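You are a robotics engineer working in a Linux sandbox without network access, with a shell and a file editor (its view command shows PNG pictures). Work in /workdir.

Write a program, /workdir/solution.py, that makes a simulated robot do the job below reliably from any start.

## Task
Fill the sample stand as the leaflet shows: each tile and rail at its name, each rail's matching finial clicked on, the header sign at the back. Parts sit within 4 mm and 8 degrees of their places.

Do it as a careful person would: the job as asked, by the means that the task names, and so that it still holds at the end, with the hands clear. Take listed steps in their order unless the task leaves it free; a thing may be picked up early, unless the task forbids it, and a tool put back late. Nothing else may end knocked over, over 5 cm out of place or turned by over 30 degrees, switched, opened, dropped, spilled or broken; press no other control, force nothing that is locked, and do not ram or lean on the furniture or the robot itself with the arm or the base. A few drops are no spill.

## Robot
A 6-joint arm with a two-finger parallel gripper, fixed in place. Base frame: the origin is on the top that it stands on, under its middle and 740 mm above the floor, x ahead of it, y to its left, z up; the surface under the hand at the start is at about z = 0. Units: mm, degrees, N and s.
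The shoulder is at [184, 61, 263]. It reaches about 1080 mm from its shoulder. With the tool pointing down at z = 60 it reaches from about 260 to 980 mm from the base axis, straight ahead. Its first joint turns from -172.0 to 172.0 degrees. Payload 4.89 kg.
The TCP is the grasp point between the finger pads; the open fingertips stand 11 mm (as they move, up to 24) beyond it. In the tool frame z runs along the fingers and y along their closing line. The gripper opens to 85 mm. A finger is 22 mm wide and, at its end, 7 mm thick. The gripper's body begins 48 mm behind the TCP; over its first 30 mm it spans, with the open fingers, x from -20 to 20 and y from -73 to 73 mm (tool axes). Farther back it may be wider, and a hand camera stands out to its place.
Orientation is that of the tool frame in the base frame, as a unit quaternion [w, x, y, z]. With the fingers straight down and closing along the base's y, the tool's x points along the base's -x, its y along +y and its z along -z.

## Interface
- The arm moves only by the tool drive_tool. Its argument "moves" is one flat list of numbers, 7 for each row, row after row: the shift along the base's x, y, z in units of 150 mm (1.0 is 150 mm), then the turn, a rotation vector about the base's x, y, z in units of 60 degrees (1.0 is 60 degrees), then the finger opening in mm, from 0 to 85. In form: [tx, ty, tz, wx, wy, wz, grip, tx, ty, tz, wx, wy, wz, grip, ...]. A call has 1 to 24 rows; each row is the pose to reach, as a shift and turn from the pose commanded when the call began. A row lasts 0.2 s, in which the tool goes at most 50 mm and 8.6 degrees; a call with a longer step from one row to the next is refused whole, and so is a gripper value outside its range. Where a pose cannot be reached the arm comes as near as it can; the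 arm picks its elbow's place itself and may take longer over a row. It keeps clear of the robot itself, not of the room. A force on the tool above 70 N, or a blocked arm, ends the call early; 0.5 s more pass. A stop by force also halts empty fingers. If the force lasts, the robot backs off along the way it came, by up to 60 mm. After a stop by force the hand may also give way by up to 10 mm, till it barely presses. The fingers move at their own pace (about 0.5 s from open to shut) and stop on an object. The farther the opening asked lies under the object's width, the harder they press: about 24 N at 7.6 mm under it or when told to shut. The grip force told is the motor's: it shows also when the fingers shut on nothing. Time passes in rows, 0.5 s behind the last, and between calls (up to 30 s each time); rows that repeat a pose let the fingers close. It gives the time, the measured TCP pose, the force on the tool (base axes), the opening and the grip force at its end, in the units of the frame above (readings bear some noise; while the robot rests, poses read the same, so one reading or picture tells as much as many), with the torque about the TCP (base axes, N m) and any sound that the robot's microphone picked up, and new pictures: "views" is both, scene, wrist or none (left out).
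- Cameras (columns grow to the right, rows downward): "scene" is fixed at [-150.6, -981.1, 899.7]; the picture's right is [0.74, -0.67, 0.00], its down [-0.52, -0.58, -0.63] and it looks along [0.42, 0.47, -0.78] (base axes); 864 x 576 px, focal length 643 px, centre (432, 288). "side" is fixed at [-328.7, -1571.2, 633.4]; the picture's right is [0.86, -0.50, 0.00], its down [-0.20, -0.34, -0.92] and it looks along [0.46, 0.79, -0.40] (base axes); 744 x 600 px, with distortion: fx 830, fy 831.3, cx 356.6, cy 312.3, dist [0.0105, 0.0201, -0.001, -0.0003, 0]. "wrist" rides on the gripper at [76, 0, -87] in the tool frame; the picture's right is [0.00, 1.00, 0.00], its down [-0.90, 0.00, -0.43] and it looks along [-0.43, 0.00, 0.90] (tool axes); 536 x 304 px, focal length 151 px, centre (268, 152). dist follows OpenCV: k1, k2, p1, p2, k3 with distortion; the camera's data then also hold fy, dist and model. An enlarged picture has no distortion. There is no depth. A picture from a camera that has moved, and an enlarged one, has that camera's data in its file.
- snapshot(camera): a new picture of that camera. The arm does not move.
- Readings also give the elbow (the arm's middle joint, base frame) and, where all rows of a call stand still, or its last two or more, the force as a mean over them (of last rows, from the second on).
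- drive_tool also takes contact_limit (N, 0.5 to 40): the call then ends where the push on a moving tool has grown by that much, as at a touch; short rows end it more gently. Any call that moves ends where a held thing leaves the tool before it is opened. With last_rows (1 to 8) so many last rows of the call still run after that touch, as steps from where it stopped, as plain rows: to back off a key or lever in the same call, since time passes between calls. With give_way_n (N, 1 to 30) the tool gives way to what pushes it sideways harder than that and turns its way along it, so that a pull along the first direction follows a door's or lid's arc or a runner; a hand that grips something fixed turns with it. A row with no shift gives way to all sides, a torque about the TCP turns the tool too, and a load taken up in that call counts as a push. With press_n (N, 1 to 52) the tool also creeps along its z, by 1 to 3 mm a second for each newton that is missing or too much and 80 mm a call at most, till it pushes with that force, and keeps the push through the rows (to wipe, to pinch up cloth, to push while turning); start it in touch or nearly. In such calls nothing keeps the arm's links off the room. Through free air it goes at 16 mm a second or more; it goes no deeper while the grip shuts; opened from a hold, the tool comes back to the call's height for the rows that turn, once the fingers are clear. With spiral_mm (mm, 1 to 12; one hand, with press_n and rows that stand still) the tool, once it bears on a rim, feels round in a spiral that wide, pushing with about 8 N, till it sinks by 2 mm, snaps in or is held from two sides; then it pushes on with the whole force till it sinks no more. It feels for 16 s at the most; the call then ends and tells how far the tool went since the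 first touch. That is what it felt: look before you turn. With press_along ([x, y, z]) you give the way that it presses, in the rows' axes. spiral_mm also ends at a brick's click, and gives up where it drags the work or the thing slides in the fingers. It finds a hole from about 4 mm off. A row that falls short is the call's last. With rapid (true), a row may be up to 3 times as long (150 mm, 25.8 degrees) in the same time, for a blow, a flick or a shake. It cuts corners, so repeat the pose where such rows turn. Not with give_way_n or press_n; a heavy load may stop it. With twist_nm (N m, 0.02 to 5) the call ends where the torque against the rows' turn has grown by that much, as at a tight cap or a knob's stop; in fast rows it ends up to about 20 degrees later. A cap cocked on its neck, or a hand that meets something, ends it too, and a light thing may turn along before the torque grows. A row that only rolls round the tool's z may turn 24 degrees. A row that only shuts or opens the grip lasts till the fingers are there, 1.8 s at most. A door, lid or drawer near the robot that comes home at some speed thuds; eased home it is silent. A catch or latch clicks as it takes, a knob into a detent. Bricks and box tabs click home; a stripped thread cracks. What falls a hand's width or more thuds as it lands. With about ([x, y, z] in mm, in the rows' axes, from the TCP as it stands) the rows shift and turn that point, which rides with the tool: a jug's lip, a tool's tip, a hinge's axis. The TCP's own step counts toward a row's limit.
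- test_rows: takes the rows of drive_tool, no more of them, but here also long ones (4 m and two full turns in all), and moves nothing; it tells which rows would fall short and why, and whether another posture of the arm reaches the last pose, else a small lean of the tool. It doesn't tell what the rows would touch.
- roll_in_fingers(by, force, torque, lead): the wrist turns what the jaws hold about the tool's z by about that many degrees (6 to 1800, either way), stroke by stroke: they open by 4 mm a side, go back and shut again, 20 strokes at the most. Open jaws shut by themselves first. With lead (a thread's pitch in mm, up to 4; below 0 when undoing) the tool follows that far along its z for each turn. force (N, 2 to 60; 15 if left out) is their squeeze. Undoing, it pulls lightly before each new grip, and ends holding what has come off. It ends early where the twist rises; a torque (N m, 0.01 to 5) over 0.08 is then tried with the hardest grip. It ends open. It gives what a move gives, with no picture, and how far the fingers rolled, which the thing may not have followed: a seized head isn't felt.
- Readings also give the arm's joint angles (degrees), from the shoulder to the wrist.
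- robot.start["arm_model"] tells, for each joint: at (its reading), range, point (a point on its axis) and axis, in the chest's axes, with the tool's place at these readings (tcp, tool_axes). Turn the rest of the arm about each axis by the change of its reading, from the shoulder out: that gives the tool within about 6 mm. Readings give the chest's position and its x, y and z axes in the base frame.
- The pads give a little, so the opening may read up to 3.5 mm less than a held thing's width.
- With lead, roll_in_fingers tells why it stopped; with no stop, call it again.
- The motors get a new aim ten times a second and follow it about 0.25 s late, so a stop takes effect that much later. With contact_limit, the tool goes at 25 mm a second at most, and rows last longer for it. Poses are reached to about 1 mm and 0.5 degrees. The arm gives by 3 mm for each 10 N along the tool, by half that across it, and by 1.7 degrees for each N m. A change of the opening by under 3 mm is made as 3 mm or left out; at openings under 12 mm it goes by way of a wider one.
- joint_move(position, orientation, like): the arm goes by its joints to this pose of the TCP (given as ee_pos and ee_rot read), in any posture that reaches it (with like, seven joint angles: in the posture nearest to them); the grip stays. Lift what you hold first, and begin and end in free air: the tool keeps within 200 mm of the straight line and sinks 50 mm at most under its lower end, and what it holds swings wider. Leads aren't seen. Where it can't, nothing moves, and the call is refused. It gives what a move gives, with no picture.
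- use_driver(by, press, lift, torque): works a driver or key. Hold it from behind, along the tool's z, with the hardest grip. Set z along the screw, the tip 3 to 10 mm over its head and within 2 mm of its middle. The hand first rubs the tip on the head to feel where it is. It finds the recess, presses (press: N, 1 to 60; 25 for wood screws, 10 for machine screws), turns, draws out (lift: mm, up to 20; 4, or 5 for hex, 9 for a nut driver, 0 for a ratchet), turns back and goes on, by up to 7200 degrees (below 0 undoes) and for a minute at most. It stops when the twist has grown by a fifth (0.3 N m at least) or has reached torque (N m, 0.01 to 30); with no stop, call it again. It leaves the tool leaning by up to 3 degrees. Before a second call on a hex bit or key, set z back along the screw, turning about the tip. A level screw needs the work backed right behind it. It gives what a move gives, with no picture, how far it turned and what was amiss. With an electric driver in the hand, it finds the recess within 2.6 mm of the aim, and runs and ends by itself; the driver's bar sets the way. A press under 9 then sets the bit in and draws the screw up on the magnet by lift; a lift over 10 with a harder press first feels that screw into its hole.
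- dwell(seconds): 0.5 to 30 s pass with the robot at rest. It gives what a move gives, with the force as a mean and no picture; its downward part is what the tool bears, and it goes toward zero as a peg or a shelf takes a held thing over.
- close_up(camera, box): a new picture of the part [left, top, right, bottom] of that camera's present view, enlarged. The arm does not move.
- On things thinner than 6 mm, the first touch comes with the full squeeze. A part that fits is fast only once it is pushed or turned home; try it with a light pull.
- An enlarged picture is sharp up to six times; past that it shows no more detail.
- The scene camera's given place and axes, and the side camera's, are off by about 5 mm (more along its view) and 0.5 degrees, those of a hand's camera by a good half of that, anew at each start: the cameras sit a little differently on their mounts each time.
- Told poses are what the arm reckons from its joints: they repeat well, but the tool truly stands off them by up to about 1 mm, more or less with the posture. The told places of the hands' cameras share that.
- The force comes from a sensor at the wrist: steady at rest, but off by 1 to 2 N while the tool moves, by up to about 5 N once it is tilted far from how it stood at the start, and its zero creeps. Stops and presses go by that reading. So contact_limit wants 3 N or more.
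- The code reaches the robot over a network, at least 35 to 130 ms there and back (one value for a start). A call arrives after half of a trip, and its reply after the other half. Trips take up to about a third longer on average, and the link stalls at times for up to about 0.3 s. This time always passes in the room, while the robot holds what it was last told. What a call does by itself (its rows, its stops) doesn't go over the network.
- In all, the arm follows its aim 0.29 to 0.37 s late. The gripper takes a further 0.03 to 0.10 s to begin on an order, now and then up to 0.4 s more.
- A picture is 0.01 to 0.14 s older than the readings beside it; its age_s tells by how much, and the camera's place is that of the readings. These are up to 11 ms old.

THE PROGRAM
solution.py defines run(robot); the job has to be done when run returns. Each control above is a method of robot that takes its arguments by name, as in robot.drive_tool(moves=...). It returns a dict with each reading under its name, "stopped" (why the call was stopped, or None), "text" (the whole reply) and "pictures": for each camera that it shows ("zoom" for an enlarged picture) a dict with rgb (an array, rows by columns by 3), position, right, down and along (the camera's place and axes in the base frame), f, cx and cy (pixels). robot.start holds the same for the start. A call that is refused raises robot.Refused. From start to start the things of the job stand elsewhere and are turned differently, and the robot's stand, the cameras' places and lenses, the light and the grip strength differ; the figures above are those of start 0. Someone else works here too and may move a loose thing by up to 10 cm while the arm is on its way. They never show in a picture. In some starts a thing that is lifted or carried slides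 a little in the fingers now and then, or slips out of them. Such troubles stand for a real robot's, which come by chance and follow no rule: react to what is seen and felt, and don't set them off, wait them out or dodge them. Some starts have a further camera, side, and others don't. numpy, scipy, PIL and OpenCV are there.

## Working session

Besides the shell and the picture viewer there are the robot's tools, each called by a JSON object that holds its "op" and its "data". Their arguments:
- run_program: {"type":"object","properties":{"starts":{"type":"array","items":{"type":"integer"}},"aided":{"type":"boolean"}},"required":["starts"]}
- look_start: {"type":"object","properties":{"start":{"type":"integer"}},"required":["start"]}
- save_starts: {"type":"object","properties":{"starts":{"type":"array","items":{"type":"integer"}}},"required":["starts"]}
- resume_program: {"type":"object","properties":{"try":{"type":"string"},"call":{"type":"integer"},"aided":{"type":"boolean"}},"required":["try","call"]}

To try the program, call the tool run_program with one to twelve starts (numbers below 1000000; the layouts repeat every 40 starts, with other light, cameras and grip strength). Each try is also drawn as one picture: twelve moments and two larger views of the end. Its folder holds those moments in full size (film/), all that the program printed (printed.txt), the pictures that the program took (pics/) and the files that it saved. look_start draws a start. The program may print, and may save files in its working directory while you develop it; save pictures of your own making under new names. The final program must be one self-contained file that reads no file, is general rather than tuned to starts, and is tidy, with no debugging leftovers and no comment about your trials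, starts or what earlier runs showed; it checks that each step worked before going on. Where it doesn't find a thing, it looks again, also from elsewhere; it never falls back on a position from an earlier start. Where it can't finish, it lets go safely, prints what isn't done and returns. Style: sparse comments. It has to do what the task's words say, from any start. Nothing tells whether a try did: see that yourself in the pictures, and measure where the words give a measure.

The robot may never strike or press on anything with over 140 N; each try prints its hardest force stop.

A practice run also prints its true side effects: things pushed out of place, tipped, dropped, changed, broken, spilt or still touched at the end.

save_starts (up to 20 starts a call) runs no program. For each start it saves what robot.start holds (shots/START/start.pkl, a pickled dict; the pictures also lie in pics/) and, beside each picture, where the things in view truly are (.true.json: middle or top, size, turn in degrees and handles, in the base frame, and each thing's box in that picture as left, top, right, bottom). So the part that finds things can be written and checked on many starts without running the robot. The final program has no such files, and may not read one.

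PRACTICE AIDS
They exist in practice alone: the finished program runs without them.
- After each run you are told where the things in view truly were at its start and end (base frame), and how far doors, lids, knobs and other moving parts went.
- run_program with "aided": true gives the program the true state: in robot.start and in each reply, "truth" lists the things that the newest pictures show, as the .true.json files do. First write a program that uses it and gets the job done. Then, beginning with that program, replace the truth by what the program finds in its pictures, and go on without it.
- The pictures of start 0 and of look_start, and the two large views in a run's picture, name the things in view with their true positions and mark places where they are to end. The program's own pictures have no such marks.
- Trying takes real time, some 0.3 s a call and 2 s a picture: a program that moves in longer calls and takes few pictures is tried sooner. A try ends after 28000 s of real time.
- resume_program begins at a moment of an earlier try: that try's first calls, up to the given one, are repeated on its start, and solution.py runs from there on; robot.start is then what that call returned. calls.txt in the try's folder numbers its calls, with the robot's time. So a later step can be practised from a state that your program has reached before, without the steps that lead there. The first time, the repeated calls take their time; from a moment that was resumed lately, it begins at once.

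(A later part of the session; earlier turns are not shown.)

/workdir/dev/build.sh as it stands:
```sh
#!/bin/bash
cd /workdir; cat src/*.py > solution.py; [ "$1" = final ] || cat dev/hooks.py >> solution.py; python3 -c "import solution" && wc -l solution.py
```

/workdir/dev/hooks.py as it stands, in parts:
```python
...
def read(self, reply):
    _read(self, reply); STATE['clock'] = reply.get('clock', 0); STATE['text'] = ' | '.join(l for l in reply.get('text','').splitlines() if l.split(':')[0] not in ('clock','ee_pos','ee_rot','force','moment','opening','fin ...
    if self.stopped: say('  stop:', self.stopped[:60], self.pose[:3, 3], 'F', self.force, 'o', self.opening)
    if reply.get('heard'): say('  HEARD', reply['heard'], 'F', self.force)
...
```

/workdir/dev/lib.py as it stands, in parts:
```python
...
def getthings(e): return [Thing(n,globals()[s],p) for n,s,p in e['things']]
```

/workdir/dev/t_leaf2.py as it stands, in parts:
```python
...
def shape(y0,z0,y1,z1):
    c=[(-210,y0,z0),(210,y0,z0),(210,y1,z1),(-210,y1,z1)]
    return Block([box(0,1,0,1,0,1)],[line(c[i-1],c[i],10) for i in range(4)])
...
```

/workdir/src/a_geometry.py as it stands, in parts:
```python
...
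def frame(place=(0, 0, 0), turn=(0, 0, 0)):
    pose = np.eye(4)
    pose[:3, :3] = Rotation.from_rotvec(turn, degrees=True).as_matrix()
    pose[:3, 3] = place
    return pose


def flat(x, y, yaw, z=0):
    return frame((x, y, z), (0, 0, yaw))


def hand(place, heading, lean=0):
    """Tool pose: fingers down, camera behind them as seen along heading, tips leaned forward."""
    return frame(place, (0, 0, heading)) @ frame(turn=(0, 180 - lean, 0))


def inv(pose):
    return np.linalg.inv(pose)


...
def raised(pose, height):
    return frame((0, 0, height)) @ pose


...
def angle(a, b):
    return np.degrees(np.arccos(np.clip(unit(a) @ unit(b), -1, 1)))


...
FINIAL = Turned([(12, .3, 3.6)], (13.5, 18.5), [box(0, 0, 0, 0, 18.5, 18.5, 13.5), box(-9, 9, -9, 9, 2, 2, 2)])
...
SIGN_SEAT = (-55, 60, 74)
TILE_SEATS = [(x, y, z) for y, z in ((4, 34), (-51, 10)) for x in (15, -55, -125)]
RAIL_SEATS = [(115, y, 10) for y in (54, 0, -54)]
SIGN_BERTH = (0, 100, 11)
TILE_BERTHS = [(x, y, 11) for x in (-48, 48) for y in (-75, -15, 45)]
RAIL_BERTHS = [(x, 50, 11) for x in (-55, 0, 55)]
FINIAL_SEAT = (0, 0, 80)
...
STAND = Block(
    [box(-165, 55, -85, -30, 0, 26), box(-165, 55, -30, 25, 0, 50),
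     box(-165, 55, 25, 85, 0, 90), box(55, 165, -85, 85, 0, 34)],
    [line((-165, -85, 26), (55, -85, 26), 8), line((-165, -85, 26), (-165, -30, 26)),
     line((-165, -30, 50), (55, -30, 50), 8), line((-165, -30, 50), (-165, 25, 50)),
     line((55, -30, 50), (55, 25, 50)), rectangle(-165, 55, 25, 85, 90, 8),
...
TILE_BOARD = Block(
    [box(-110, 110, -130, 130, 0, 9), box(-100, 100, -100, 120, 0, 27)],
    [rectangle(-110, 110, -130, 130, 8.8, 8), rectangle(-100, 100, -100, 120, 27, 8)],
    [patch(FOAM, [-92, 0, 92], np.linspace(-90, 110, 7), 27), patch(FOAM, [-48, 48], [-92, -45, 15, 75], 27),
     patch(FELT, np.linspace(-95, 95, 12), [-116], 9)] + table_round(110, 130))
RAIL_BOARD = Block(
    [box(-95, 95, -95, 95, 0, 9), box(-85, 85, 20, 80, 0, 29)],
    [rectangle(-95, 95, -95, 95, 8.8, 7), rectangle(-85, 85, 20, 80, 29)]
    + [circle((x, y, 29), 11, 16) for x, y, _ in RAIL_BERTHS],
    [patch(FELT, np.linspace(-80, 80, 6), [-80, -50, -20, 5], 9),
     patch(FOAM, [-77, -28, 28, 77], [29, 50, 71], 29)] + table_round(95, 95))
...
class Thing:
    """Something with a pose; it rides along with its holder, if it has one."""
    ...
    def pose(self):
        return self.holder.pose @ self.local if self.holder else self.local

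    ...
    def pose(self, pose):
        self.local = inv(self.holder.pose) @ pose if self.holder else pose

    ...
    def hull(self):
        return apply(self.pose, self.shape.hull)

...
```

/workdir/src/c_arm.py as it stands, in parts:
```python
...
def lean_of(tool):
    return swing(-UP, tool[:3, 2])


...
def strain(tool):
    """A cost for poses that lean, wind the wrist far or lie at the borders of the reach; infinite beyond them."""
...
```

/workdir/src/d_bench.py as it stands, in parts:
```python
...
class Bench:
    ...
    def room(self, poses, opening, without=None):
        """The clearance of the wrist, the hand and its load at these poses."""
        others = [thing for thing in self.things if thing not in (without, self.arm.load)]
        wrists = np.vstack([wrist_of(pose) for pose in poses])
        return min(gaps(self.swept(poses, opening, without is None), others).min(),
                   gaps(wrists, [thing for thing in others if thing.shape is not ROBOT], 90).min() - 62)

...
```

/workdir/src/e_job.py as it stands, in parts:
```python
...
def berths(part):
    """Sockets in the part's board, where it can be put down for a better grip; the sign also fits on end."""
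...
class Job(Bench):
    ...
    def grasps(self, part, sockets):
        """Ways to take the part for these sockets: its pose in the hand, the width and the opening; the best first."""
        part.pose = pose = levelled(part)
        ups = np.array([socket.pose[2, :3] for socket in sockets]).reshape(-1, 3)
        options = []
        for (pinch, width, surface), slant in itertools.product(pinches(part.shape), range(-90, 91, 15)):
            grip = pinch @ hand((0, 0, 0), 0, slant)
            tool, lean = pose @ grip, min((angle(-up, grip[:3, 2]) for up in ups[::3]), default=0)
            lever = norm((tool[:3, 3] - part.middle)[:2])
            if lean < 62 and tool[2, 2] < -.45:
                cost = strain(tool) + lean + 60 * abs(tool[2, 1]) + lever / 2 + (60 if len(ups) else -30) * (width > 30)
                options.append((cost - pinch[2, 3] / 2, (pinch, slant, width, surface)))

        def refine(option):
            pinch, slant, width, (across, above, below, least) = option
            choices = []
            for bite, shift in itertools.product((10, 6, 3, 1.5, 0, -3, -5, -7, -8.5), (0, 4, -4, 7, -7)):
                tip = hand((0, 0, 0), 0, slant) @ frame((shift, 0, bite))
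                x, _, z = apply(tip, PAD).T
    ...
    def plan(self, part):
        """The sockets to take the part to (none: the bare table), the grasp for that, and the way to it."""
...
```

```bash
cd /workdir; python3 - <<'E'
def sub(s, old, new):
    assert s.count(old) == 1, (s.count(old), old)
    return s.replace(old, new)
s=open('/workdir/src/e_job.py').read()
s=sub(s,"ups = np.array([socket.pose[2, :3] for socket in sockets]).reshape(-1, 3)","ups = {tuple(socket.local[2, :3].round()) for socket in sockets}")
s=sub(s,"min((angle(-up, grip[:3, 2]) for up in ups[::3]), default=0)","min((angle(np.array(up), -grip[:3, 2]) for up in ups), default=0)")
s=sub(s,"(60 if len(ups) else -30)","(60 if ups else -30)")
open('/workdir/src/e_job.py','w').write(s)
E
dev/build.sh
cat > dev/t_plan.py <<'E'
exec(open('/workdir/dev/lib.py').read())
class FakeArm:
    load=None; opening=85; grip=85
    def __init__(s): s.aim=hand((450,-200,250),-90); s.lens=frame((76,0,-87))
    def reaches(s,path): return strain(path[-1])<np.inf
def fakejob(things):
    j=Job.__new__(Job); j.arm=FakeArm(); j.things=things; j.floor=45; j.clicked=set()
    for t in things:
        if t.shape is STAND: j.stand=t
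        if t.shape is TILE_BOARD: j.tile_board=t
        if t.shape is RAIL_BOARD: j.rail_board=t
    return j
if __name__=='__main__':
  L=load('10:54'); th=getthings(L[60]); j=fakejob(th); by={t.name:t for t in th}
  def show(p):
    t0=time.time()
    try:
        so,(held,w,o),path=j.plan(p); tool=p.pose@inv(held)
        print(p.name,'->',so[0].holder.name if so else 'table',w,o,'tcp in part',inv(held)[:3,3],inv(held)[:3,2],'lean',lean_of(tool),'room',round(j.room([tool],w,p),1),round(time.time()-t0,1),'s')
    except Trouble as e: print(p.name,e,round(time.time()-t0,1),'s')
  def lying(p,x,y,yaw,tilt=90,z=None):
    p.holder=None; p.local=flat(x,y,yaw)@frame(turn=(tilt,0,0))@frame(-p.shape.middle); p.local=raised(p.local,-p.hull[:,2].min()+(z or 0))
  p=by['red tile']; p.seat=(j.stand,TILE_SEATS[4]); p.berth=(j.tile_board,TILE_BERTHS[0])
  for yaw in (0,90,180,270): lying(p,520,-100,yaw); show(p)
  lying(p,520,-180,0); show(p)
  p=by['header sign']; p.seat=(j.stand,SIGN_SEAT); p.berth=(j.tile_board,SIGN_BERTH)
  for yaw in (0,90): lying(p,620,-50,yaw); show(p)
  p.holder=j.tile_board; p.local=berths(p)[2].local; show(p)
  p.local=berths(p)[0].local; show(p)
  p=by['brass rail']; p.seat=(j.stand,RAIL_SEATS[2]); p.berth=(j.rail_board,RAIL_BERTHS[0])
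  for yaw in (0,90,180,270): lying(p,420,-120,yaw); show(p)
  p=Thing('copper finial',FINIAL); p.seat=(by['copper rail'],FINIAL_SEAT); j.things.append(p)
  p.local=frame((326.6,-287,8.7),(0,53,0)); show(p)
  p.local=frame((420,-120,0)); show(p)
  lying(p,420,-120,30,86); show(p)
  p.local=frame((200,-910,0)); show(p)
E
python3 dev/t_plan.py
```

```text
1667 solution.py
red tile -> stand 54 68 tcp in part [ 0.   19.94 59.51] [-0.   -0.87 -0.5 ] lean [30.  0. -0.] room 1.1 2.1 s
red tile -> stand 54 68 tcp in part [ 0.   19.94 59.51] [-0.   -0.87 -0.5 ] lean [-0. 30.  0.] room 1.1 1.6 s
red tile -> stand 54 68 tcp in part [ 0.   19.94 59.51] [-0.   -0.87 -0.5 ] lean [-30.  -0.   0.] room 1.1 2.3 s
red tile -> stand 54 68 tcp in part [ 0.   19.94 59.51] [-0.   -0.87 -0.5 ] lean [  0. -30.   0.] room 1.1 1.5 s
red tile -> table 54 68 tcp in part [ 0.   17.03 48.  ] [-0. -1.  0.] lean [-0.  0.  0.] room 1.0 9.8 s
header sign -> tile board 75 85 tcp in part [21.74 16.86 37.5 ] [-0.5  -0.87  0.  ] lean [-0. 30.  0.] room 1.3 1.9 s
header sign -> tile board 75 85 tcp in part [-21.74  16.86  37.5 ] [ 0.5  -0.87 -0.  ] lean [30. -0.  0.] room 1.3 2.6 s
header sign -> stand 5 19 tcp in part [-86.06  -0.    49.73] [ 0.5   0.   -0.87] lean [  1.65 -60.06   0.  ] room 25.0 0.4 s
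header sign -> stand 5 19 tcp in part [ 0.   -0.   78.12] [-0.  0. -1.] lean [ 0.11 -0.08  0.  ] room 25.0 0.1 s
brass rail -> stand 20 34 tcp in part [-18.21   0.    76.51] [ 0.87  0.   -0.5 ] lean [30. -0.  0.] room 1.9 9.1 s
brass rail -> stand 20 34 tcp in part [-13.07   0.    74.64] [ 0.5   0.   -0.87] lean [ 0. 60. -0.] room 1.5 6.3 s
brass rail -> stand 20 34 tcp in part [-13.07   0.    74.64] [ 0.5   0.   -0.87] lean [-60.   0.   0.] room 1.5 8.8 s
brass rail -> stand 20 27 tcp in part [-18.84   5.05  61.26] [ 0.84 -0.22 -0.5 ] lean [ 13.59 -30.32   0.  ] room -1.1 3.9 s
copper finial -> copper rail 27.0 41.0 tcp in part [-9.65  0.   28.15] [ 0.71 -0.   -0.71] lean [-0.  8.  0.] room 1.2 4.9 s
copper finial -> copper rail 27.0 41.0 tcp in part [-0.    0.   32.14] [ 0.  0. -1.] lean [ 0. -0.  0.] room 3.6 3.1 s
copper finial there is no way to take it 14.8 s
copper finial there is no way to take it 43.8 s
```

```bash
cd /workdir; ls; ls dev src; wc -l src/*.py; cat src/a_geometry.py
```

```text
dev
pics
runs
shots
solution.py
src
start0
dev:
base.py
base2.py
build.sh
e1.py
e2.py
e3.py
e4.py
hooks.py
lib.py
m2.py
measure.py
odd.py
show.py
t_fit.py
t_fit2.py
t_fit3.py
t_fit4.py
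t_jump.py
t_leaf.py
t_leaf2.py
t_leaf3.py
t_plan.py
t_reach.py
t_scan.py
t_spot.py
util.py

src:
a_geometry.py
b_vision.py
c_arm.py
d_bench.py
e_job.py
  418 src/a_geometry.py
  332 src/b_vision.py
  146 src/c_arm.py
  314 src/d_bench.py
  368 src/e_job.py
 1578 total
"""Fill the sample stand: header sign, tiles, rails, then finials, in the leaflet's order.

Things are found by fitting their edges in the pictures. Poses are 4 x 4 matrices; mm, degrees, N.
"""
import contextlib
import functools
import heapq
import itertools

import cv2
import numpy as np
from scipy.optimize import linear_sum_assignment
from scipy.spatial.transform import Rotation

UP = np.array([0., 0., 1.])


class Trouble(Exception):
    """A step did not work."""


# ---------------------------------------------------------------- poses

def frame(place=(0, 0, 0), turn=(0, 0, 0)):
    pose = np.eye(4)
    pose[:3, :3] = Rotation.from_rotvec(turn, degrees=True).as_matrix()
    pose[:3, 3] = place
    return pose


def flat(x, y, yaw, z=0):
    return frame((x, y, z), (0, 0, yaw))


def hand(place, heading, lean=0):
    """Tool pose: fingers down, camera behind them as seen along heading, tips leaned forward."""
    return frame(place, (0, 0, heading)) @ frame(turn=(0, 180 - lean, 0))


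def inv(pose):
    return np.linalg.inv(pose)


def apply(pose, points):
    return np.asarray(points, float) @ pose[:3, :3].T + pose[:3, 3]


def raised(pose, height):
    return frame((0, 0, height)) @ pose


def backed(pose, distance):
    return pose @ frame((0, 0, -distance))


def turn_of(pose):
    return Rotation.from_matrix(pose[:3, :3]).as_rotvec(degrees=True)


def yaw_of(pose):
    return np.degrees(np.arctan2(pose[1, 0], pose[0, 0]))


def wrap(angle):
    return (angle + 180) % 360 - 180


def norm(v):
    return np.linalg.norm(v, axis=-1)


def unit(v):
    return v / np.maximum(norm(v), 1e-9)[..., None]


def angle(a, b):
    return np.degrees(np.arccos(np.clip(unit(a) @ unit(b), -1, 1)))


def swing(a, b):
    """The least turn that takes direction a to direction b."""
    return unit(np.cross(a, b)) * angle(a, b)


def blend(a, b, share):
    pose = frame(turn=share * turn_of(b @ inv(a))) @ a
    pose[:3, 3] = a[:3, 3] + share * (b - a)[:3, 3]
    return pose


def subdivide(path, step, turn):
    """The path after its first pose, in pieces of at most step mm and turn degrees."""
    poses = []
    for a, b in zip(path, path[1:]):
        count = int(max(norm((b - a)[:3, 3]) / step, norm(turn_of(b @ inv(a))) / turn)) + 1
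        poses += [blend(a, b, (i + 1) / count) for i in range(count)]
    return poses


def grid(*axes):
    return np.stack(np.meshgrid(*axes, indexing='ij'), -1).reshape(-1, len(axes)).astype(float)


# ---------------------------------------------------------------- shapes

def line(a, b, step=5.):
    """Edge samples: rows of point and tangent."""
    a, b = np.array(a, float), np.array(b, float)
    count = max(3, int(norm(b - a) / step))
    share = (np.arange(count)[:, None] + 1) / (count + 1)
    return np.hstack([a + share * (b - a), np.tile(unit(b - a), (count, 1))])


def rectangle(x0, x1, y0, y1, z, step=5.):
    corners = [(x0, y0, z), (x1, y0, z), (x1, y1, z), (x0, y1, z)]
    return np.vstack([line(corners[i - 1], corners[i], step) for i in range(4)])


def circle(centre, radius, count=24, axis=UP):
    a = unit(np.cross(axis, [1, 0, 0] if abs(axis[0]) < .8 else [0, 1, 0]))
    b = np.cross(axis, a)
    t = np.linspace(0, 2 * np.pi, count, endpoint=False)[:, None]
    return np.hstack([centre + radius * (np.cos(t) * a + np.sin(t) * b), np.cos(t) * b - np.sin(t) * a])


def box(x0, x1, y0, y1, z0, z1, rounding=0):
    """A solid: middle, half sizes, and a radius that is added all round."""
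    return [(x0 + x1) / 2, (y0 + y1) / 2, (z0 + z1) / 2,
            abs(x1 - x0) / 2, abs(y1 - y0) / 2, abs(z1 - z0) / 2, rounding]


def shaded(points, eye, solids):
    """Which points the solids hide from the eye."""
    half = solids[:, 3:6] + .85 * solids[:, 6:] - .3
    ray = eye - points
    ray = np.where(abs(ray) < 1e-6, 1e-6, ray)[:, None]
    offset = solids[:, :3] - points[:, None]
    a, b = (offset - half) / ray, (offset + half) / ray
    enter, leave = np.minimum(a, b).max(2), np.maximum(a, b).min(2)
    return ((leave > np.maximum(enter, 0)) & (enter < 1)).any(1)


def gap(points, solids):
    """Each point's distance from the solids; below 0 inside."""
    out = abs(points[:, None] - solids[:, :3]) - solids[:, 3:6]
    return (norm(np.maximum(out, 0)) + np.minimum(out.max(2), 0) - solids[:, 6]).min(1)


def bounds(solids):
    half = solids[:, 3:6] + solids[:, 6:]
    return (solids[:, :3] - half).min(0), (solids[:, :3] + half).max(0)


def patch(colour, xs, ys, z):
    points = grid(xs, ys, [z])
    return np.hstack([points, np.tile(colour, (len(points), 1))])


WOOD, PAPER, TABLE = (200, 150, 80), (205, 200, 190), (140, 140, 135)
FOAM, FELT, SHADE = (82, 80, 88), (55, 80, 60), (120, 115, 105)


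def table_round(x, y):
    xs, ys = np.linspace(-x, x, 8), np.linspace(-y, y, 6)
    return [patch(TABLE, xs, [-y - 16, y + 16], 0), patch(TABLE, [-x - 14, x + 14], ys, 0)]


class Block:
    """Boxes with fixed edges, and coloured patches to spot them by."""

    def __init__(self, solids, lines=(), patches=()):
        self.solids = np.array(solids, float)
        self.lines = np.vstack(lines) if lines else np.zeros((0, 6))
        self.patches = np.vstack(patches) if patches else None
        self.middle, self.hull = np.zeros(3), self.lines[:, :3]

    def edges(self, eye):
        return self.lines[~shaded(self.lines[:, :3], eye, self.solids)]


class Plate:
    """A tile or the sign: x across, y through, z up from the middle of its foot; the top corners are round."""

    def __init__(self, width, thickness, height, corner, bevel):
        self.width, self.thickness, self.height, self.bevel = width, thickness, height, bevel
        self.middle = np.array([0, 0, height / 2])
        self.solids = np.array([box(-width / 2, width / 2, -thickness / 2, thickness / 2, 0, height)])
        self.core = grid(np.linspace(-.4, .4, 6) * width, [0], np.linspace(.1, .9, 7) * height)
        self.hull = self.middle + grid(np.linspace(-.5, .5, width // 14 + 2) * width, [-thickness / 2, thickness / 2],
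                                       np.linspace(-.5, .5, 6) * height)
        self.corners = [(self.middle + [x * (width / 2 - r), 0, z * (height / 2 - r)], r)
                        for x, z, r in ((1, 1, corner), (-1, 1, corner), (-1, -1, bevel), (1, -1, bevel))]
        rim = []
        for i, (centre, r) in enumerate(self.corners):
            for t in np.radians(90 * i + np.array([15, 45, 75, 90])):
                out = np.array([np.cos(t), 0, np.sin(t)])
                rim.append([*centre + (r - bevel) * out, *out])
            following, next_r = self.corners[(i + 1) % 4]
            rim += [[*p[:3], *out] for p in line(rim[-1][:3], following + (next_r - bevel) * out, 3.5)]
        self.rim, self.out = np.hsplit(np.array(rim), 2)

    def edges(self, eye):
        """The outline: where the line of sight grazes the rounded borders of the two faces."""
        found = []
        across = np.array([0., 1., 0.])
        reach = (self.thickness / 2 - self.bevel) * across
        for side in (-1, 1):
            spine = self.rim + side * reach
            sight = eye - spine
            wall, face = (sight * self.out).sum(1), side * sight[:, 1]
            grazed = (wall > self.bevel) != (face > self.bevel)
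            bulge = unit(abs(face)[:, None] * self.out + side * abs(wall)[:, None] * across)
            found.append(np.hstack([spine + self.bevel * bulge, np.cross(self.out, across)])[grazed])
        for (centre, r), sign in itertools.product(self.corners, (-1, 1)):
            sight = (eye - centre)[[0, 2]]
            t = np.arctan2(sight[1], sight[0]) + sign * np.arccos(min(1, r / norm(sight)))
            out = np.array([np.cos(t), 0, np.sin(t)])
            if (out * (centre - self.middle) >= 0).all():
                found.append(line(centre + r * out - reach, centre + r * out + reach, .7))
        return np.vstack(found)


class Turned:
    """A rail or finial: drums (radius, from z, to z) and perhaps a ball (radius, z) on one axis."""

    def __init__(self, drums, ball, solids):
        self.drums, self.ball, self.solids = drums, ball, np.array(solids, float)
        self.width = self.thickness = 2 * (ball or drums[0])[0]
        self.height = 2 * ball[1] if ball else drums[0][2]
        self.middle = np.array([0, 0, self.height / 2])
        rings = [(r, z) for r, z0, z1 in drums for z in np.linspace(z0, z1, int(z1 - z0) // 16 + 2)]
        if ball:
            rings += [(ball[0] * np.cos(t), ball[1] + ball[0] * np.sin(t)) for t in np.linspace(-1.5, 1.5, 7)]
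        self.hull = np.vstack([circle((0, 0, z), r, 8)[:, :3] for r, z in rings])
        self.core = self.middle + (grid(*[np.linspace(-6, 6, 4)] * 3) if ball else
                                   grid([-4, 4], [-4, 4], np.linspace(-35, 35, 10)))

    def inside(self, points):
        radius, z = norm(points[..., :2]), points[..., 2]
        within = norm(points - self.middle) < self.ball[0] - .15 if self.ball else np.zeros(z.shape, bool)
        for r, z0, z1 in self.drums:
            within |= (radius < r - .15) & (z > z0 + .15) & (z < z1 - .15)
        return within

    def edges(self, eye):
        found = []
        for r, z0, z1 in self.drums:
            found += [circle((0, 0, z), r, int(8 + 2 * r)) for z in (z0, z1)]
            if z1 - z0 > 5 and norm(eye[:2]) > r:
                for sign in (-1, 1):
                    t = np.arctan2(eye[1], eye[0]) + sign * np.arccos(r / norm(eye[:2]))
                    x, y = r * np.cos(t), r * np.sin(t)
                    found.append(line((x, y, z0), (x, y, z1), 3))
        if self.ball:
            r, sight = self.ball[0], eye - self.middle
            sine = r / norm(sight)
            found.append(circle(self.middle + unit(sight) * r * sine, r * np.sqrt(1 - sine ** 2), 48, unit(sight)))
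        found = np.vstack(found)
        steps = np.array([0, 1, 2, 3.5, 5, 7, 10, 13, 17, 21, 26])[:, None, None]
        return found[~self.inside(found[:, :3] + steps * unit(eye - found[:, :3])).any(0)]


TILE = Plate(54, 8, 72, 8, 1.1)
SIGN = Plate(180, 5, 75, 8, .8)
RAIL = Turned([(10, 0, 80), (4, 80, 89.3)], None,
              [box(0, 0, 0, 0, 10, 70, 10), box(-8, 8, -8, 8, 0, 80), box(0, 0, 0, 0, 80, 86, 4)])
BALL = Turned([], (13.5, 18.5), [box(0, 0, 0, 0, 18.5, 18.5, 13.5)])
FINIAL = Turned([(12, .3, 3.6)], (13.5, 18.5), [box(0, 0, 0, 0, 18.5, 18.5, 13.5), box(-9, 9, -9, 9, 2, 2, 2)])

# Sockets: where a part's foot rests, in its holder's frame (x along, y to the back), and their depth.
SIGN_SEAT = (-55, 60, 74)
TILE_SEATS = [(x, y, z) for y, z in ((4, 34), (-51, 10)) for x in (15, -55, -125)]
RAIL_SEATS = [(115, y, 10) for y in (54, 0, -54)]
SIGN_BERTH = (0, 100, 11)
TILE_BERTHS = [(x, y, 11) for x in (-48, 48) for y in (-75, -15, 45)]
RAIL_BERTHS = [(x, 50, 11) for x in (-55, 0, 55)]
FINIAL_SEAT = (0, 0, 80)
DEPTH = {SIGN: 16, TILE: 16, RAIL: 24, FINIAL: 10}
SPINS = {SIGN: [0], TILE: [0, 180], RAIL: range(0, 360, 15), FINIAL: range(0, 360, 15)}

# In the order of the leaflet's steps, which is also that of the seats.
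ENAMELS = {'yellow': (200, 150, 25), 'black': (28, 28, 30), 'green': (45, 95, 60),
           'cream': (205, 190, 150), 'red': (150, 35, 35), 'blue': (50, 75, 125)}
METALS = {'nickel': (130, 128, 122), 'copper': (150, 75, 45), 'brass': (150, 115, 35)}

STAND = Block(
    [box(-165, 55, -85, -30, 0, 26), box(-165, 55, -30, 25, 0, 50),
     box(-165, 55, 25, 85, 0, 90), box(55, 165, -85, 85, 0, 34)],
    [line((-165, -85, 26), (55, -85, 26), 8), line((-165, -85, 26), (-165, -30, 26)),
     line((-165, -30, 50), (55, -30, 50), 8), line((-165, -30, 50), (-165, 25, 50)),
     line((55, -30, 50), (55, 25, 50)), rectangle(-165, 55, 25, 85, 90, 8),
     line((55, -85, 34), (165, -85, 34)), line((165, -85, 34), (165, 85, 34)),
     line((55, 85, 34), (165, 85, 34)), rectangle(-145.6, 35.6, 56.9, 63.1, 90)]
    + [rectangle(x - 27.6, x + 27.6, y - 4.6, y + 4.6, z + 16) for x, y, z in TILE_SEATS]
    + [circle((x, y, 34), 10.4) for x, y, _ in RAIL_SEATS],
    [patch(WOOD, np.linspace(-155, 45, 7), [36, 76], 90), patch(WOOD, [136, 156], np.linspace(-75, 75, 6), 34),
     patch(WOOD, [75, 100], [-76, -27, 27], 34), patch(PAPER, np.linspace(-150, 40, 8), [-72], 26),
     patch(PAPER, np.linspace(-150, 40, 8), [-17], 50), patch(WOOD, np.linspace(-150, 40, 5), [-38], 26)]
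    + table_round(165, 85))

TILE_BOARD = Block(
    [box(-110, 110, -130, 130, 0, 9), box(-100, 100, -100, 120, 0, 27)],
    [rectangle(-110, 110, -130, 130, 8.8, 8), rectangle(-100, 100, -100, 120, 27, 8)],
    [patch(FOAM, [-92, 0, 92], np.linspace(-90, 110, 7), 27), patch(FOAM, [-48, 48], [-92, -45, 15, 75], 27),
     patch(FELT, np.linspace(-95, 95, 12), [-116], 9)] + table_round(110, 130))

RAIL_BOARD = Block(
    [box(-95, 95, -95, 95, 0, 9), box(-85, 85, 20, 80, 0, 29)],
    [rectangle(-95, 95, -95, 95, 8.8, 7), rectangle(-85, 85, 20, 80, 29)]
    + [circle((x, y, 29), 11, 16) for x, y, _ in RAIL_BERTHS],
    [patch(FELT, np.linspace(-80, 80, 6), [-80, -50, -20, 5], 9),
     patch(FOAM, [-77, -28, 28, 77], [29, 50, 71], 29)] + table_round(95, 95))

HOLDERS = STAND, TILE_BOARD, RAIL_BOARD

# The leaflet's frame lies under the middle of its lower edge; the sheet leans back. Behind it is out of bounds.
SHEET = frame((0, 0, 5.5), (60, 0, 0))
SHEET_CORNERS = apply(SHEET, [(-210, 0, 0), (210, 0, 0), (210, 300, 0), (-210, 300, 0)])
LEAFLET = Block(
    [box(-210, 210, .57 * z + 7, 193, 0, z + 15) for z in range(0, 265, 15)] + [box(-600, 600, 200, 260, 0, 900)],
    [line(SHEET_CORNERS[i - 1], SHEET_CORNERS[i], 10) for i in range(4)],
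    [np.hstack([apply(SHEET, p[:, :3]), p[:, 3:]]) for p in (
        patch(PAPER, np.linspace(-195, 195, 9), [15, 140, 288], 0), patch(PAPER, [-198, 198], [50, 100, 190, 240], 0),
        patch(SHADE, np.linspace(-195, 195, 9), [-18, 318], 0), patch(SHADE, [-228, 228], np.linspace(20, 280, 7), 0))])

SHOULDER = np.array([60., 0., 263.])
ROBOT = Block([box(-110, 160, -205, 140, 62, 102), box(60, 60, 0, 0, 160, 280, 70),
               box(-85, -85, -160, -160, 100, 900, 40), box(-70, 100, -110, 80, 0, 62)])


def fingertip(opening):
    """How far the fingertips stand beyond the TCP."""
    return np.sqrt(57.5 ** 2 - (opening / 2 - 5.5) ** 2) - 33.3


def gripper(opening):
    """The hand's solids in the tool frame; the camera comes last."""
    h, tip = opening / 2, fingertip(opening)
    solids = []
    for s in (-1, 1):
        solids += [box(-11, 11, s * h, s * (h + 7.5), tip - 38, tip),
                   box(-8, 8, s * (h + 7), s * (h + 14), tip - 38, tip - 6),
                   box(-17, 17, s * (h + 1), s * (h + 22), tip - 50, tip - 37),
                   box(-17, 17, s * (h + 1), s * (h + 33), tip - 60, tip - 44),
                   box(-18, 18, s * (.6 * h + 1), s * (.6 * h + 47), tip - 73, tip - 58),
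                   box(-20, 20, s * 4, s * (63 + .25 * h), -98, tip - 71)]
    return np.array(solids + [box(-20, 20, -30, 30, -80, -50), box(-40, 40, -42, 42, -200, -72),
                              box(-52, 52, -52, 52, -300, -200), box(-62, -30, -20, 20, -122, -74),
                              box(40, 96, -16, 16, -125, -82)])


def skin(solids):
    """Points on the solids' faces, closest together on the small ones."""
    points = []
    for solid in solids:
        half = solid[3:6] + solid[6]
        step = np.clip(np.sort(half)[1] / 2, 4, 12)
        lattice = grid(*[np.linspace(-1, 1, int(np.ceil(2 * h / step)) + 1) for h in half])
        points.append(solid[:3] + half * lattice[abs(lattice).max(1) == 1])
    return np.vstack(points)


@functools.cache
def hand_skin(opening):
    return skin(gripper(opening))


class Thing:
    """Something with a pose; it rides along with its holder, if it has one."""

    def __init__(self, name, shape, local=None, holder=None):
        self.name, self.shape, self.local, self.holder = name, shape, local, holder
        self.tone = self.seat = self.berth = None

    @property
    def pose(self):
        return self.holder.pose @ self.local if self.holder else self.local

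    @pose.setter
    def pose(self, pose):
        self.local = inv(self.holder.pose) @ pose if self.holder else pose

    @property
    def middle(self):
        return apply(self.pose, self.shape.middle)

    @property
    def corners(self):
        return apply(self.pose, grid(*zip(self.shape.hull.min(0), self.shape.hull.max(0))))

    @property
    def hull(self):
        return apply(self.pose, self.shape.hull)

    def attach(self, holder):
        pose, self.holder = self.pose, holder
        self.pose = pose


def gaps(points, things, most=25.):
    """Each point's distance from the things and the table, counted up to most."""
    least = np.minimum(points[:, 2], most)
    for thing in things:
        low, high = bounds(thing.shape.solids)
        local = apply(inv(thing.pose), points)
        near = ((local > low - most) & (local < high + most)).all(1)
        least[near] = np.minimum(least[near], gap(local[near], thing.shape.solids))
    return least


def relief(spots, things, radius):
    """The lowest places over the spots at which a ball of about this radius has room."""
    points = np.c_[spots[:, :2], np.full(len(spots), float(radius))]
    crowded = np.ones(len(points), bool)
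    for _ in range(55):
        crowded[crowded] = gaps(points[crowded], things, radius) < radius - 1.5
        points[crowded, 2] += 3
    return points
```

```bash
cd /workdir; cat src/b_vision.py
```

```text
# ---------------------------------------------------------------- vision

class View:
    """A picture and the camera that took it. mount holds that camera's calibrated correction."""

    def __init__(self, picture, told, mount, tool, opening):
        self.told, self.mount, self.tool, self.opening = told, mount, tool, opening
        self.f, self.centre = picture['f'], np.array([picture['cx'], picture['cy']]) - .5
        self.rgb = cv2.GaussianBlur(np.asarray(picture['rgb'], np.float32), (0, 0), .7)
        self.size = np.array(self.rgb.shape[1::-1])

    @property
    def pose(self):
        return self.told @ self.mount.pose

    @property
    def eye(self):
        return self.pose[:3, 3]

    def project(self, points):
        local = apply(inv(self.pose), points)
        return self.centre + self.f * local[..., :2] / np.maximum(local[..., 2:], 1e-3)

    def within(self, pixels, margin=3):
        return ((pixels > margin) & (pixels < self.size - 1 - margin)).all(-1)

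    def sample(self, pixels, image=None):
        image = self.rgb if image is None else image
        where = np.clip(pixels, -9, 9999).astype(np.float32).reshape(-1, 2)
        count = len(where)
        where = np.vstack([where, np.zeros((1024 - count % 1024, 2), np.float32)]).reshape(-1, 1024, 2)
        values = cv2.remap(image, where, None, cv2.INTER_LINEAR, borderMode=cv2.BORDER_REPLICATE)
        return values.reshape(-1, 3)[:count].reshape(*pixels.shape[:-1], 3)

    def sees(self, points, others=()):
        seen = self.within(self.project(points), 4)
        hand_solids = gripper(self.opening)
        if norm(self.eye - self.tool[:3, 3]) < 150:
            hand_solids = hand_solids[:-1]
        for pose, solids in [(self.tool, hand_solids)] + [(t.pose, t.shape.solids) for t in others]:
            back = inv(pose)
            seen[seen] = ~shaded(apply(back, points[seen]), apply(back, self.eye), solids)
        return seen


class Trace:
    """A thing's expected edges in one view, with the picture's contrast across each of them."""

    def __init__(self, shape, pose, view, others=()):
        edges = shape.edges(apply(inv(pose), view.eye))
        points, tangents = apply(pose, edges[:, :3]), edges[:, 3:] @ pose[:3, :3].T
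        keep = view.sees(points, others) & (norm(np.cross(tangents, unit(points - view.eye))) > .15)
        self.view, self.points, tangents = view, points[keep], tangents[keep]
        self.pixels = view.project(self.points)
        self.along = unit(view.project(self.points + .1 * tangents) - self.pixels)
        self.across = self.along[:, ::-1] * [1, -1]
        moved = [view.project(self.points + .1 * axis) - self.pixels for axis in np.eye(3)]
        self.rate = np.stack([(m * self.across).sum(1) * 10 for m in moved], 1)
        self.scale = norm(self.rate)

    def jacobian(self, axes):
        """Pixels across the edge for each mm and degree that the points move about the frame axes."""
        lever = np.radians(np.cross(self.points - axes[:3, 3], self.rate))
        return np.hstack([self.rate @ axes[:3, :3], lever @ axes[:3, :3]])

    def contrast(self, reach):
        """Offsets in half pixels up to reach, and the strength of an edge (0 to 1) at each."""
        offsets = np.arange(-2 * reach - 1, 2 * reach + 2) / 2
        lines = self.pixels[:, None] + offsets[:, None] * self.across[:, None]
        colours = sum(self.view.sample(lines + k * self.along[:, None]) for k in (-2, -.7, .7, 2)) / 4
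        slope = norm(colours[:, 2:] - colours[:, :-2]) / (colours.mean((1, 2))[:, None] + 30)
        return offsets[1:-1], slope / (slope + .08)

    def nearest(self, width):
        """Each edge's offset to the likeliest contrast peak within about width pixels, and its strength."""
        offsets, strength = self.contrast(int(2 * np.max(width, initial=1)) + 2)
        left, middle, right = strength[:, :-2], strength[:, 1:-1], strength[:, 2:]
        peaks = middle * (middle >= left) * (middle > right)
        best = np.argmax(peaks * np.exp(-.5 * (offsets[1:-1] / width[:, None]) ** 2), 1)
        rows = np.arange(len(best))
        a, b, c = left[rows, best], middle[rows, best], right[rows, best]
        shift = np.clip((a - c) / np.minimum(a - 2 * b + c, -1e-6) / 4, -.25, .25)
        return offsets[1:-1][best] + shift, peaks[rows, best]

    def hits(self):
        tolerance = np.maximum(.7, .3 * self.scale)
        offset, strength = self.nearest(1.5 * tolerance)
        return (abs(offset) < tolerance) & (strength > .25)


def hits(thing, views, others=()):
    """Which of the thing's expected edges the pictures show."""
    others = [other for other in others if other is not thing]
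    traces = [Trace(thing.shape, thing.pose, view, others) for view in views]
    return np.concatenate([trace.hits() for trace in traces if len(trace.points)] + [np.zeros(0, bool)])


def support(thing, views, others=()):
    shown = hits(thing, views, others)
    return shown.sum() / (len(shown) + 4)


def coverage(block, view, others):
    """Like support, but low where little of the block is in view."""
    shown = hits(block, [view], others)
    return shown.sum() / max(len(shown), .4 * len(block.shape.lines))


def best_jump(traces, jacobians, spread, random):
    """The change of pose, within about twice spread, that lays most edges on contrast."""
    jacobian = np.vstack(jacobians) * spread
    reach = int(min(3 * norm(jacobian).max() + 4, 70))
    strength = np.vstack([trace.contrast(reach)[1] for trace in traces]).astype(np.float32)
    strength -= cv2.blur(strength, (25, 1))
    rows = np.arange(len(strength))[::1 + len(strength) // 400]
    best, typical = np.zeros(len(spread)), np.median(norm(jacobian))
    slides = np.kron(np.eye(len(spread))[spread > 1e-3], np.linspace(-3, 3, 81)[:, None])
    for size in (1, .5, .25, .12, .06):
        soft = cv2.GaussianBlur(strength, (0, 0), max(.5, .4 * size * typical), sigmaY=.01)
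        for steps in (size * random.normal(size=(1200, len(spread))), slides):
            trials = np.vstack([best, best + steps])
            cells = np.clip(np.rint(2 * (trials @ jacobian[rows].T + reach)), 0, 4 * reach).astype(int)
            best = trials[np.argmax(soft[rows, cells].mean(1) - .002 * (trials ** 2).sum(1))]
    return best * spread


def fit(thing, views, spread, others=(), axes=None, mount_spread=None, jumps=1):
    """Move the thing's pose onto the pictures' edges, and return its support.

    spread is the doubt in mm and degrees about axes (default: its own axes at its middle).
    With mount_spread the camera's mount is calibrated along with it.
    """
    others = [other for other in others if other is not thing]
    axes = thing.pose @ frame(thing.shape.middle) if axes is None else axes
    mount = views[0].mount
    first_pose, first_mount = thing.pose, mount.pose
    spread = np.maximum(np.r_[spread, np.zeros(6) if mount_spread is None else mount_spread], 1e-4)
    change, random = np.zeros(12), np.random.default_rng(0)
    for width in [None] * jumps + [3, 2, 1.4, 1, 1]:
        traces = [t for t in (Trace(thing.shape, thing.pose, view, others) for view in views) if len(t.points)]
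        if sum(len(trace.points) for trace in traces) < 12:
            return 0.
        jacobians = [np.hstack([t.jacobian(axes @ frame(change[:3])), -t.jacobian(t.view.pose)]) for t in traces]
        if width is None:
            change += best_jump(traces, jacobians, spread / (3 if change.any() else 1), random)
        else:
            normal, pull = np.diag(spread ** -2), -change / spread ** 2
            for trace, jacobian in zip(traces, jacobians):
                noise = np.hypot(.35, .12 * trace.scale)
                offset, strength = trace.nearest(2 * width * noise)
                weight = strength / (2 * noise) ** 2 / (1 + (offset / (width * noise)) ** 2) ** 1.5
                normal += jacobian.T @ (weight[:, None] * jacobian)
                pull += jacobian.T @ (weight * offset)
            change += np.linalg.solve(normal, pull)
        thing.pose = axes @ frame(change[:3], change[3:6]) @ inv(axes) @ first_pose
        if mount_spread is not None:
            mount.pose = first_mount @ frame(change[6:9], change[9:])
    return support(thing, views, others)


def tones(rgb):
    """Brightness and two hues, on a log scale so that a colour cast only shifts them."""
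    r, g, b = np.moveaxis(np.log(np.asarray(rgb, np.float32) + 8), -1, 0)
    return np.stack([(r + g + b) / 5, 2 * (r - g), 1.5 * (g - b)], -1)


def likeness(shape, places, view, blur):
    """How well the view's colours correlate with the shape's patches at each place (x, y, yaw)."""
    scale = view.f / norm(view.eye - [*places[:, :2].mean(0), 0])
    image = cv2.GaussianBlur(tones(view.rgb), (0, 0), max(.5, blur * scale))
    wanted = tones(shape.patches[:, 3:])
    wanted -= wanted.mean(0)
    scores = np.zeros(len(places))
    for yaw in np.unique(places[:, 2]):
        rows = np.flatnonzero(places[:, 2] == yaw)
        points = apply(flat(0, 0, yaw), shape.patches[:, :3]) + places[rows, None] * [1, 1, 0]
        pixels = view.project(points)
        seen = view.within(pixels)[..., None]
        found = view.sample(pixels, image)
        found = (found - (found * seen).sum(1, keepdims=True) / (seen.sum(1, keepdims=True) + 1e-6)) * seen
        energy = (found ** 2).sum((1, 2)) + .02 * len(wanted)
        scores[rows] = (found * wanted).sum((1, 2)) / np.sqrt(energy * (wanted ** 2).sum())
    return scores


def peaks(places, scores, count, apart):
    """The best places that differ by more than apart in some coordinate."""
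    found, scores = [], scores.copy()
    while len(found) < count and scores.max(initial=-9) > -9:
        best = np.argmax(scores)
        found.append((places[best], scores[best]))
        offset = places - places[best]
        offset[:, 2] = wrap(offset[:, 2])
        scores[(abs(offset) <= apart).all(1)] = -9
    return found


def spot(shape, views, centre, radius, count, others=()):
    """The likeliest poses of a block within radius of centre, where none of the others stands."""
    def score(places, blur):
        return sum(np.maximum(likeness(shape, places, view, blur), 0) ** 2 for view in views)

    steps = np.arange(-radius, radius + 1, 16)
    spots = grid(centre[0] + steps, centre[1] + steps, [5])
    spots = spots[norm(spots[:, :2] - centre[:2]) <= radius]
    for other in others:
        spots = spots[gap(apply(inv(other.pose), spots), other.shape.solids) > (15 if shape is LEAFLET else 65)]
    places = np.vstack([spots * [1, 1, 0] + [0, 0, yaw] for yaw in range(0, 360, 10)])
    found = []
    for place, _ in peaks(places, score(places, 6), count + 2, (50, 50, 30)):
        near = place + grid(np.arange(-20, 21, 4), np.arange(-20, 21, 4), np.arange(-10, 11, 2))
        scores = score(near, 3)
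        found.append((scores.max(), flat(*near[np.argmax(scores)])))
    return [pose for _, pose in sorted(found, key=lambda item: -item[0])[:count]]


def roundness(view, centres, radius):
    """How much the view looks like a metal ball at each centre: an outline, calm around it, a glint within."""
    sight = unit(centres - view.eye)
    a = unit(np.cross(sight, view.pose[:3, 1]))
    middle = view.project(centres)
    u, v = (view.project(centres + radius * axis) - middle for axis in (a, np.cross(sight, a)))
    t = np.linspace(0, 2 * np.pi, 20, endpoint=False)[:, None]
    spokes = np.cos(t) * u[:, None] + np.sin(t) * v[:, None]
    inner, outer, far = (view.sample(middle[:, None] + k * spokes) for k in (.8, 1.15, 1.5))

    def contrast(p, q, half=.12):
        step = norm(p - q) / ((p + q).mean(-1) / 2 + 30)
        return step / (step + half)

    size = int(np.median(norm(u))) | 1
    around = cv2.dilate(cv2.erode(view.rgb, np.ones((size, 1))), np.ones((size, 1)))
    around = np.maximum(around, cv2.dilate(cv2.erode(view.rgb, np.ones((1, size))), np.ones((1, size))))
    glint = cv2.dilate(contrast(view.rgb, around, .8), np.ones((size, size)))
    return (contrast(inner, outer) - contrast(outer, far)).mean(1) + .4 * view.sample(middle, cv2.merge([glint] * 3))[:, 0]


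def ball_guesses(views, centre, half, things):
    """Poses round the centre at which the views show something like a finial; the likeliest first."""
    steps = np.arange(-half, half, 2.5)
    holders = [thing for thing in things if thing.shape in HOLDERS]
    points = relief(centre[:2] + grid(steps, steps), holders, 13) + 3 * UP
    points = points[gaps(points, things) > 8]
    seen = [view.sees(points, things) for view in views]
    scores = sum(roundness(view, points, 13.5) * mask for view, mask in zip(views, seen)) / (sum(seen) + .3)
    found = []
    for point, score in peaks(points, scores, 12, 16):
        ball = Thing('ball', BALL, frame(point - BALL.middle))
        found.append((score + fit(ball, views, [1.5, 1.5, 3, 0, 0, 0], things), ball.pose))
    return sorted(found, key=lambda item: -item[0])


class Search:
    """Random trials for the pose of a tile, rail or sign that lies anyhow round the centre."""

    def __init__(self, part, views, centre, half, things):
        self.part, self.views, self.things = part, views, things
        steps = np.arange(-half, half, 3.)
        self.count, self.origin = len(steps), centre[:2] - half
        self.ground = relief(centre[:2] + grid(steps, steps), things, 2) - 2 * UP
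        self.seen = [view.sees(self.ground + 8 * UP, things) for view in views]
        self.images = [cv2.GaussianBlur(tones(view.rgb), (0, 0), 1) for view in views]
        x, z = part.shape.width / 2, part.shape.height / 2
        border = rectangle(-x, x, -z, z, 0, 13)[:, [0, 2, 1]]
        outward = np.sign(border) * (abs(border) == [x, 0, z])
        self.probes = np.vstack([border - 4 * outward, border + 6 * outward])

    def cells(self, points):
        index = np.clip(np.rint((points[..., :2] - self.origin) / 3), 0, self.count - 1).astype(int)
        return index[..., 0] * self.count + index[..., 1]

    def lift(self, places, turns):
        """How far each trial has to rise to rest on the table or the things."""
        hull = places[:, None] + (self.part.shape.hull - self.part.shape.middle) @ turns.transpose(0, 2, 1)
        return (self.ground[self.cells(hull), 2] - hull[..., 2]).max(1)

    def score(self, places, turns):
        """High where the part's colour lies inside its outline and another one outside."""
        total, weight = 0, .3
        for view, image, seen in zip(self.views, self.images, self.seen):
            axes = turns.transpose(0, 2, 1).copy()
            if self.part.shape is RAIL:
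                axes[:, 0] = unit(np.cross(axes[:, 2], view.eye - places))
            points = places[:, None] + self.probes @ axes
            inner, outer = np.split(view.sample(view.project(points), image), 2, 1)
            mask = np.minimum(*np.split(seen[self.cells(points)], 2, 1))
            mean = (inner * mask[..., None]).sum(1, keepdims=True) / (mask.sum(1)[:, None, None] + 1e-6)
            step, uneven = (d / (d + .15) for d in (norm(inner - outer), norm(inner - mean)))
            total += ((step - .5 * uneven - .5 * off_colour(mean, self.part.tone)) * mask).mean(1)
            weight += mask.mean(1)
        return total / weight - .01 * np.maximum(abs(self.lift(places, turns)) - 4, 0)

    def guesses(self):
        """The likeliest poses, each with the share of its edges that the views show."""
        random, size = np.random.default_rng(0), 60000
        off = sum(off_colour(view.sample(view.project(self.ground + 12 * UP), image), self.part.tone) * seen
                  for view, image, seen in zip(self.views, self.images, self.seen))
        odds = np.exp(-(off + .2) / (sum(self.seen) + .3) / .12) * (self.ground[:, 2] < 120)
        places = random.choice(self.ground, size, p=odds / odds.sum()) + random.normal(size=(size, 3)) * 10
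        tilts = random.uniform(0, 90, size) * (random.random(size) < .7)
        angles = np.c_[random.uniform(0, 360, size), 90 - tilts, random.uniform(0, 360, size)]
        turns = Rotation.from_euler('ZXY', angles, degrees=True).as_matrix()
        places[:, 2] += self.lift(places, turns)
        scores = self.score(places, turns)
        for keep, spread in ((150, 7), (60, 5), (30, 3), (15, 2), (8, 1)):
            best = np.repeat(np.argsort(-scores)[:keep], 12000 // keep)
            noise = random.normal(size=(len(best), 6)) * spread * (random.random((len(best), 6)) < .6)
            places = places[best] + noise[:, :3]
            turns = Rotation.from_rotvec(noise[:, 3:] * 60 / self.part.shape.height * 2, degrees=True).as_matrix() @ turns[best]
            scores = self.score(places, turns)
            best = scores.reshape(keep, -1).argmax(1) + np.arange(keep) * (12000 // keep)
            places, turns, scores = places[best], turns[best], scores[best]
        found = []
        for place, turn, score in zip(places, turns, scores):
            pose = frame(place)
            pose[:3, :3] = turn
            trial = Thing(self.part.name, self.part.shape, pose @ frame(-self.part.shape.middle))
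            found.append((score + fit(trial, self.views, [3, 3, 3, 4, 4, 4], self.things, jumps=2), trial.pose))
        return sorted(found, key=lambda item: -item[0])


def off_colour(found, wanted):
    return norm((found - wanted) * [.5, 1, 1])


def colour(thing, views, others):
    """The tones that the views show inside the thing's outline."""
    points = apply(thing.pose, thing.shape.core)
    others = [other for other in others if other is not thing]
    found = np.vstack([tones(view.sample(view.project(points))) for view in views])
    seen = np.concatenate([view.sees(points, others) for view in views])
    return np.median(found[seen] if seen.sum() > 4 else found, 0)
```

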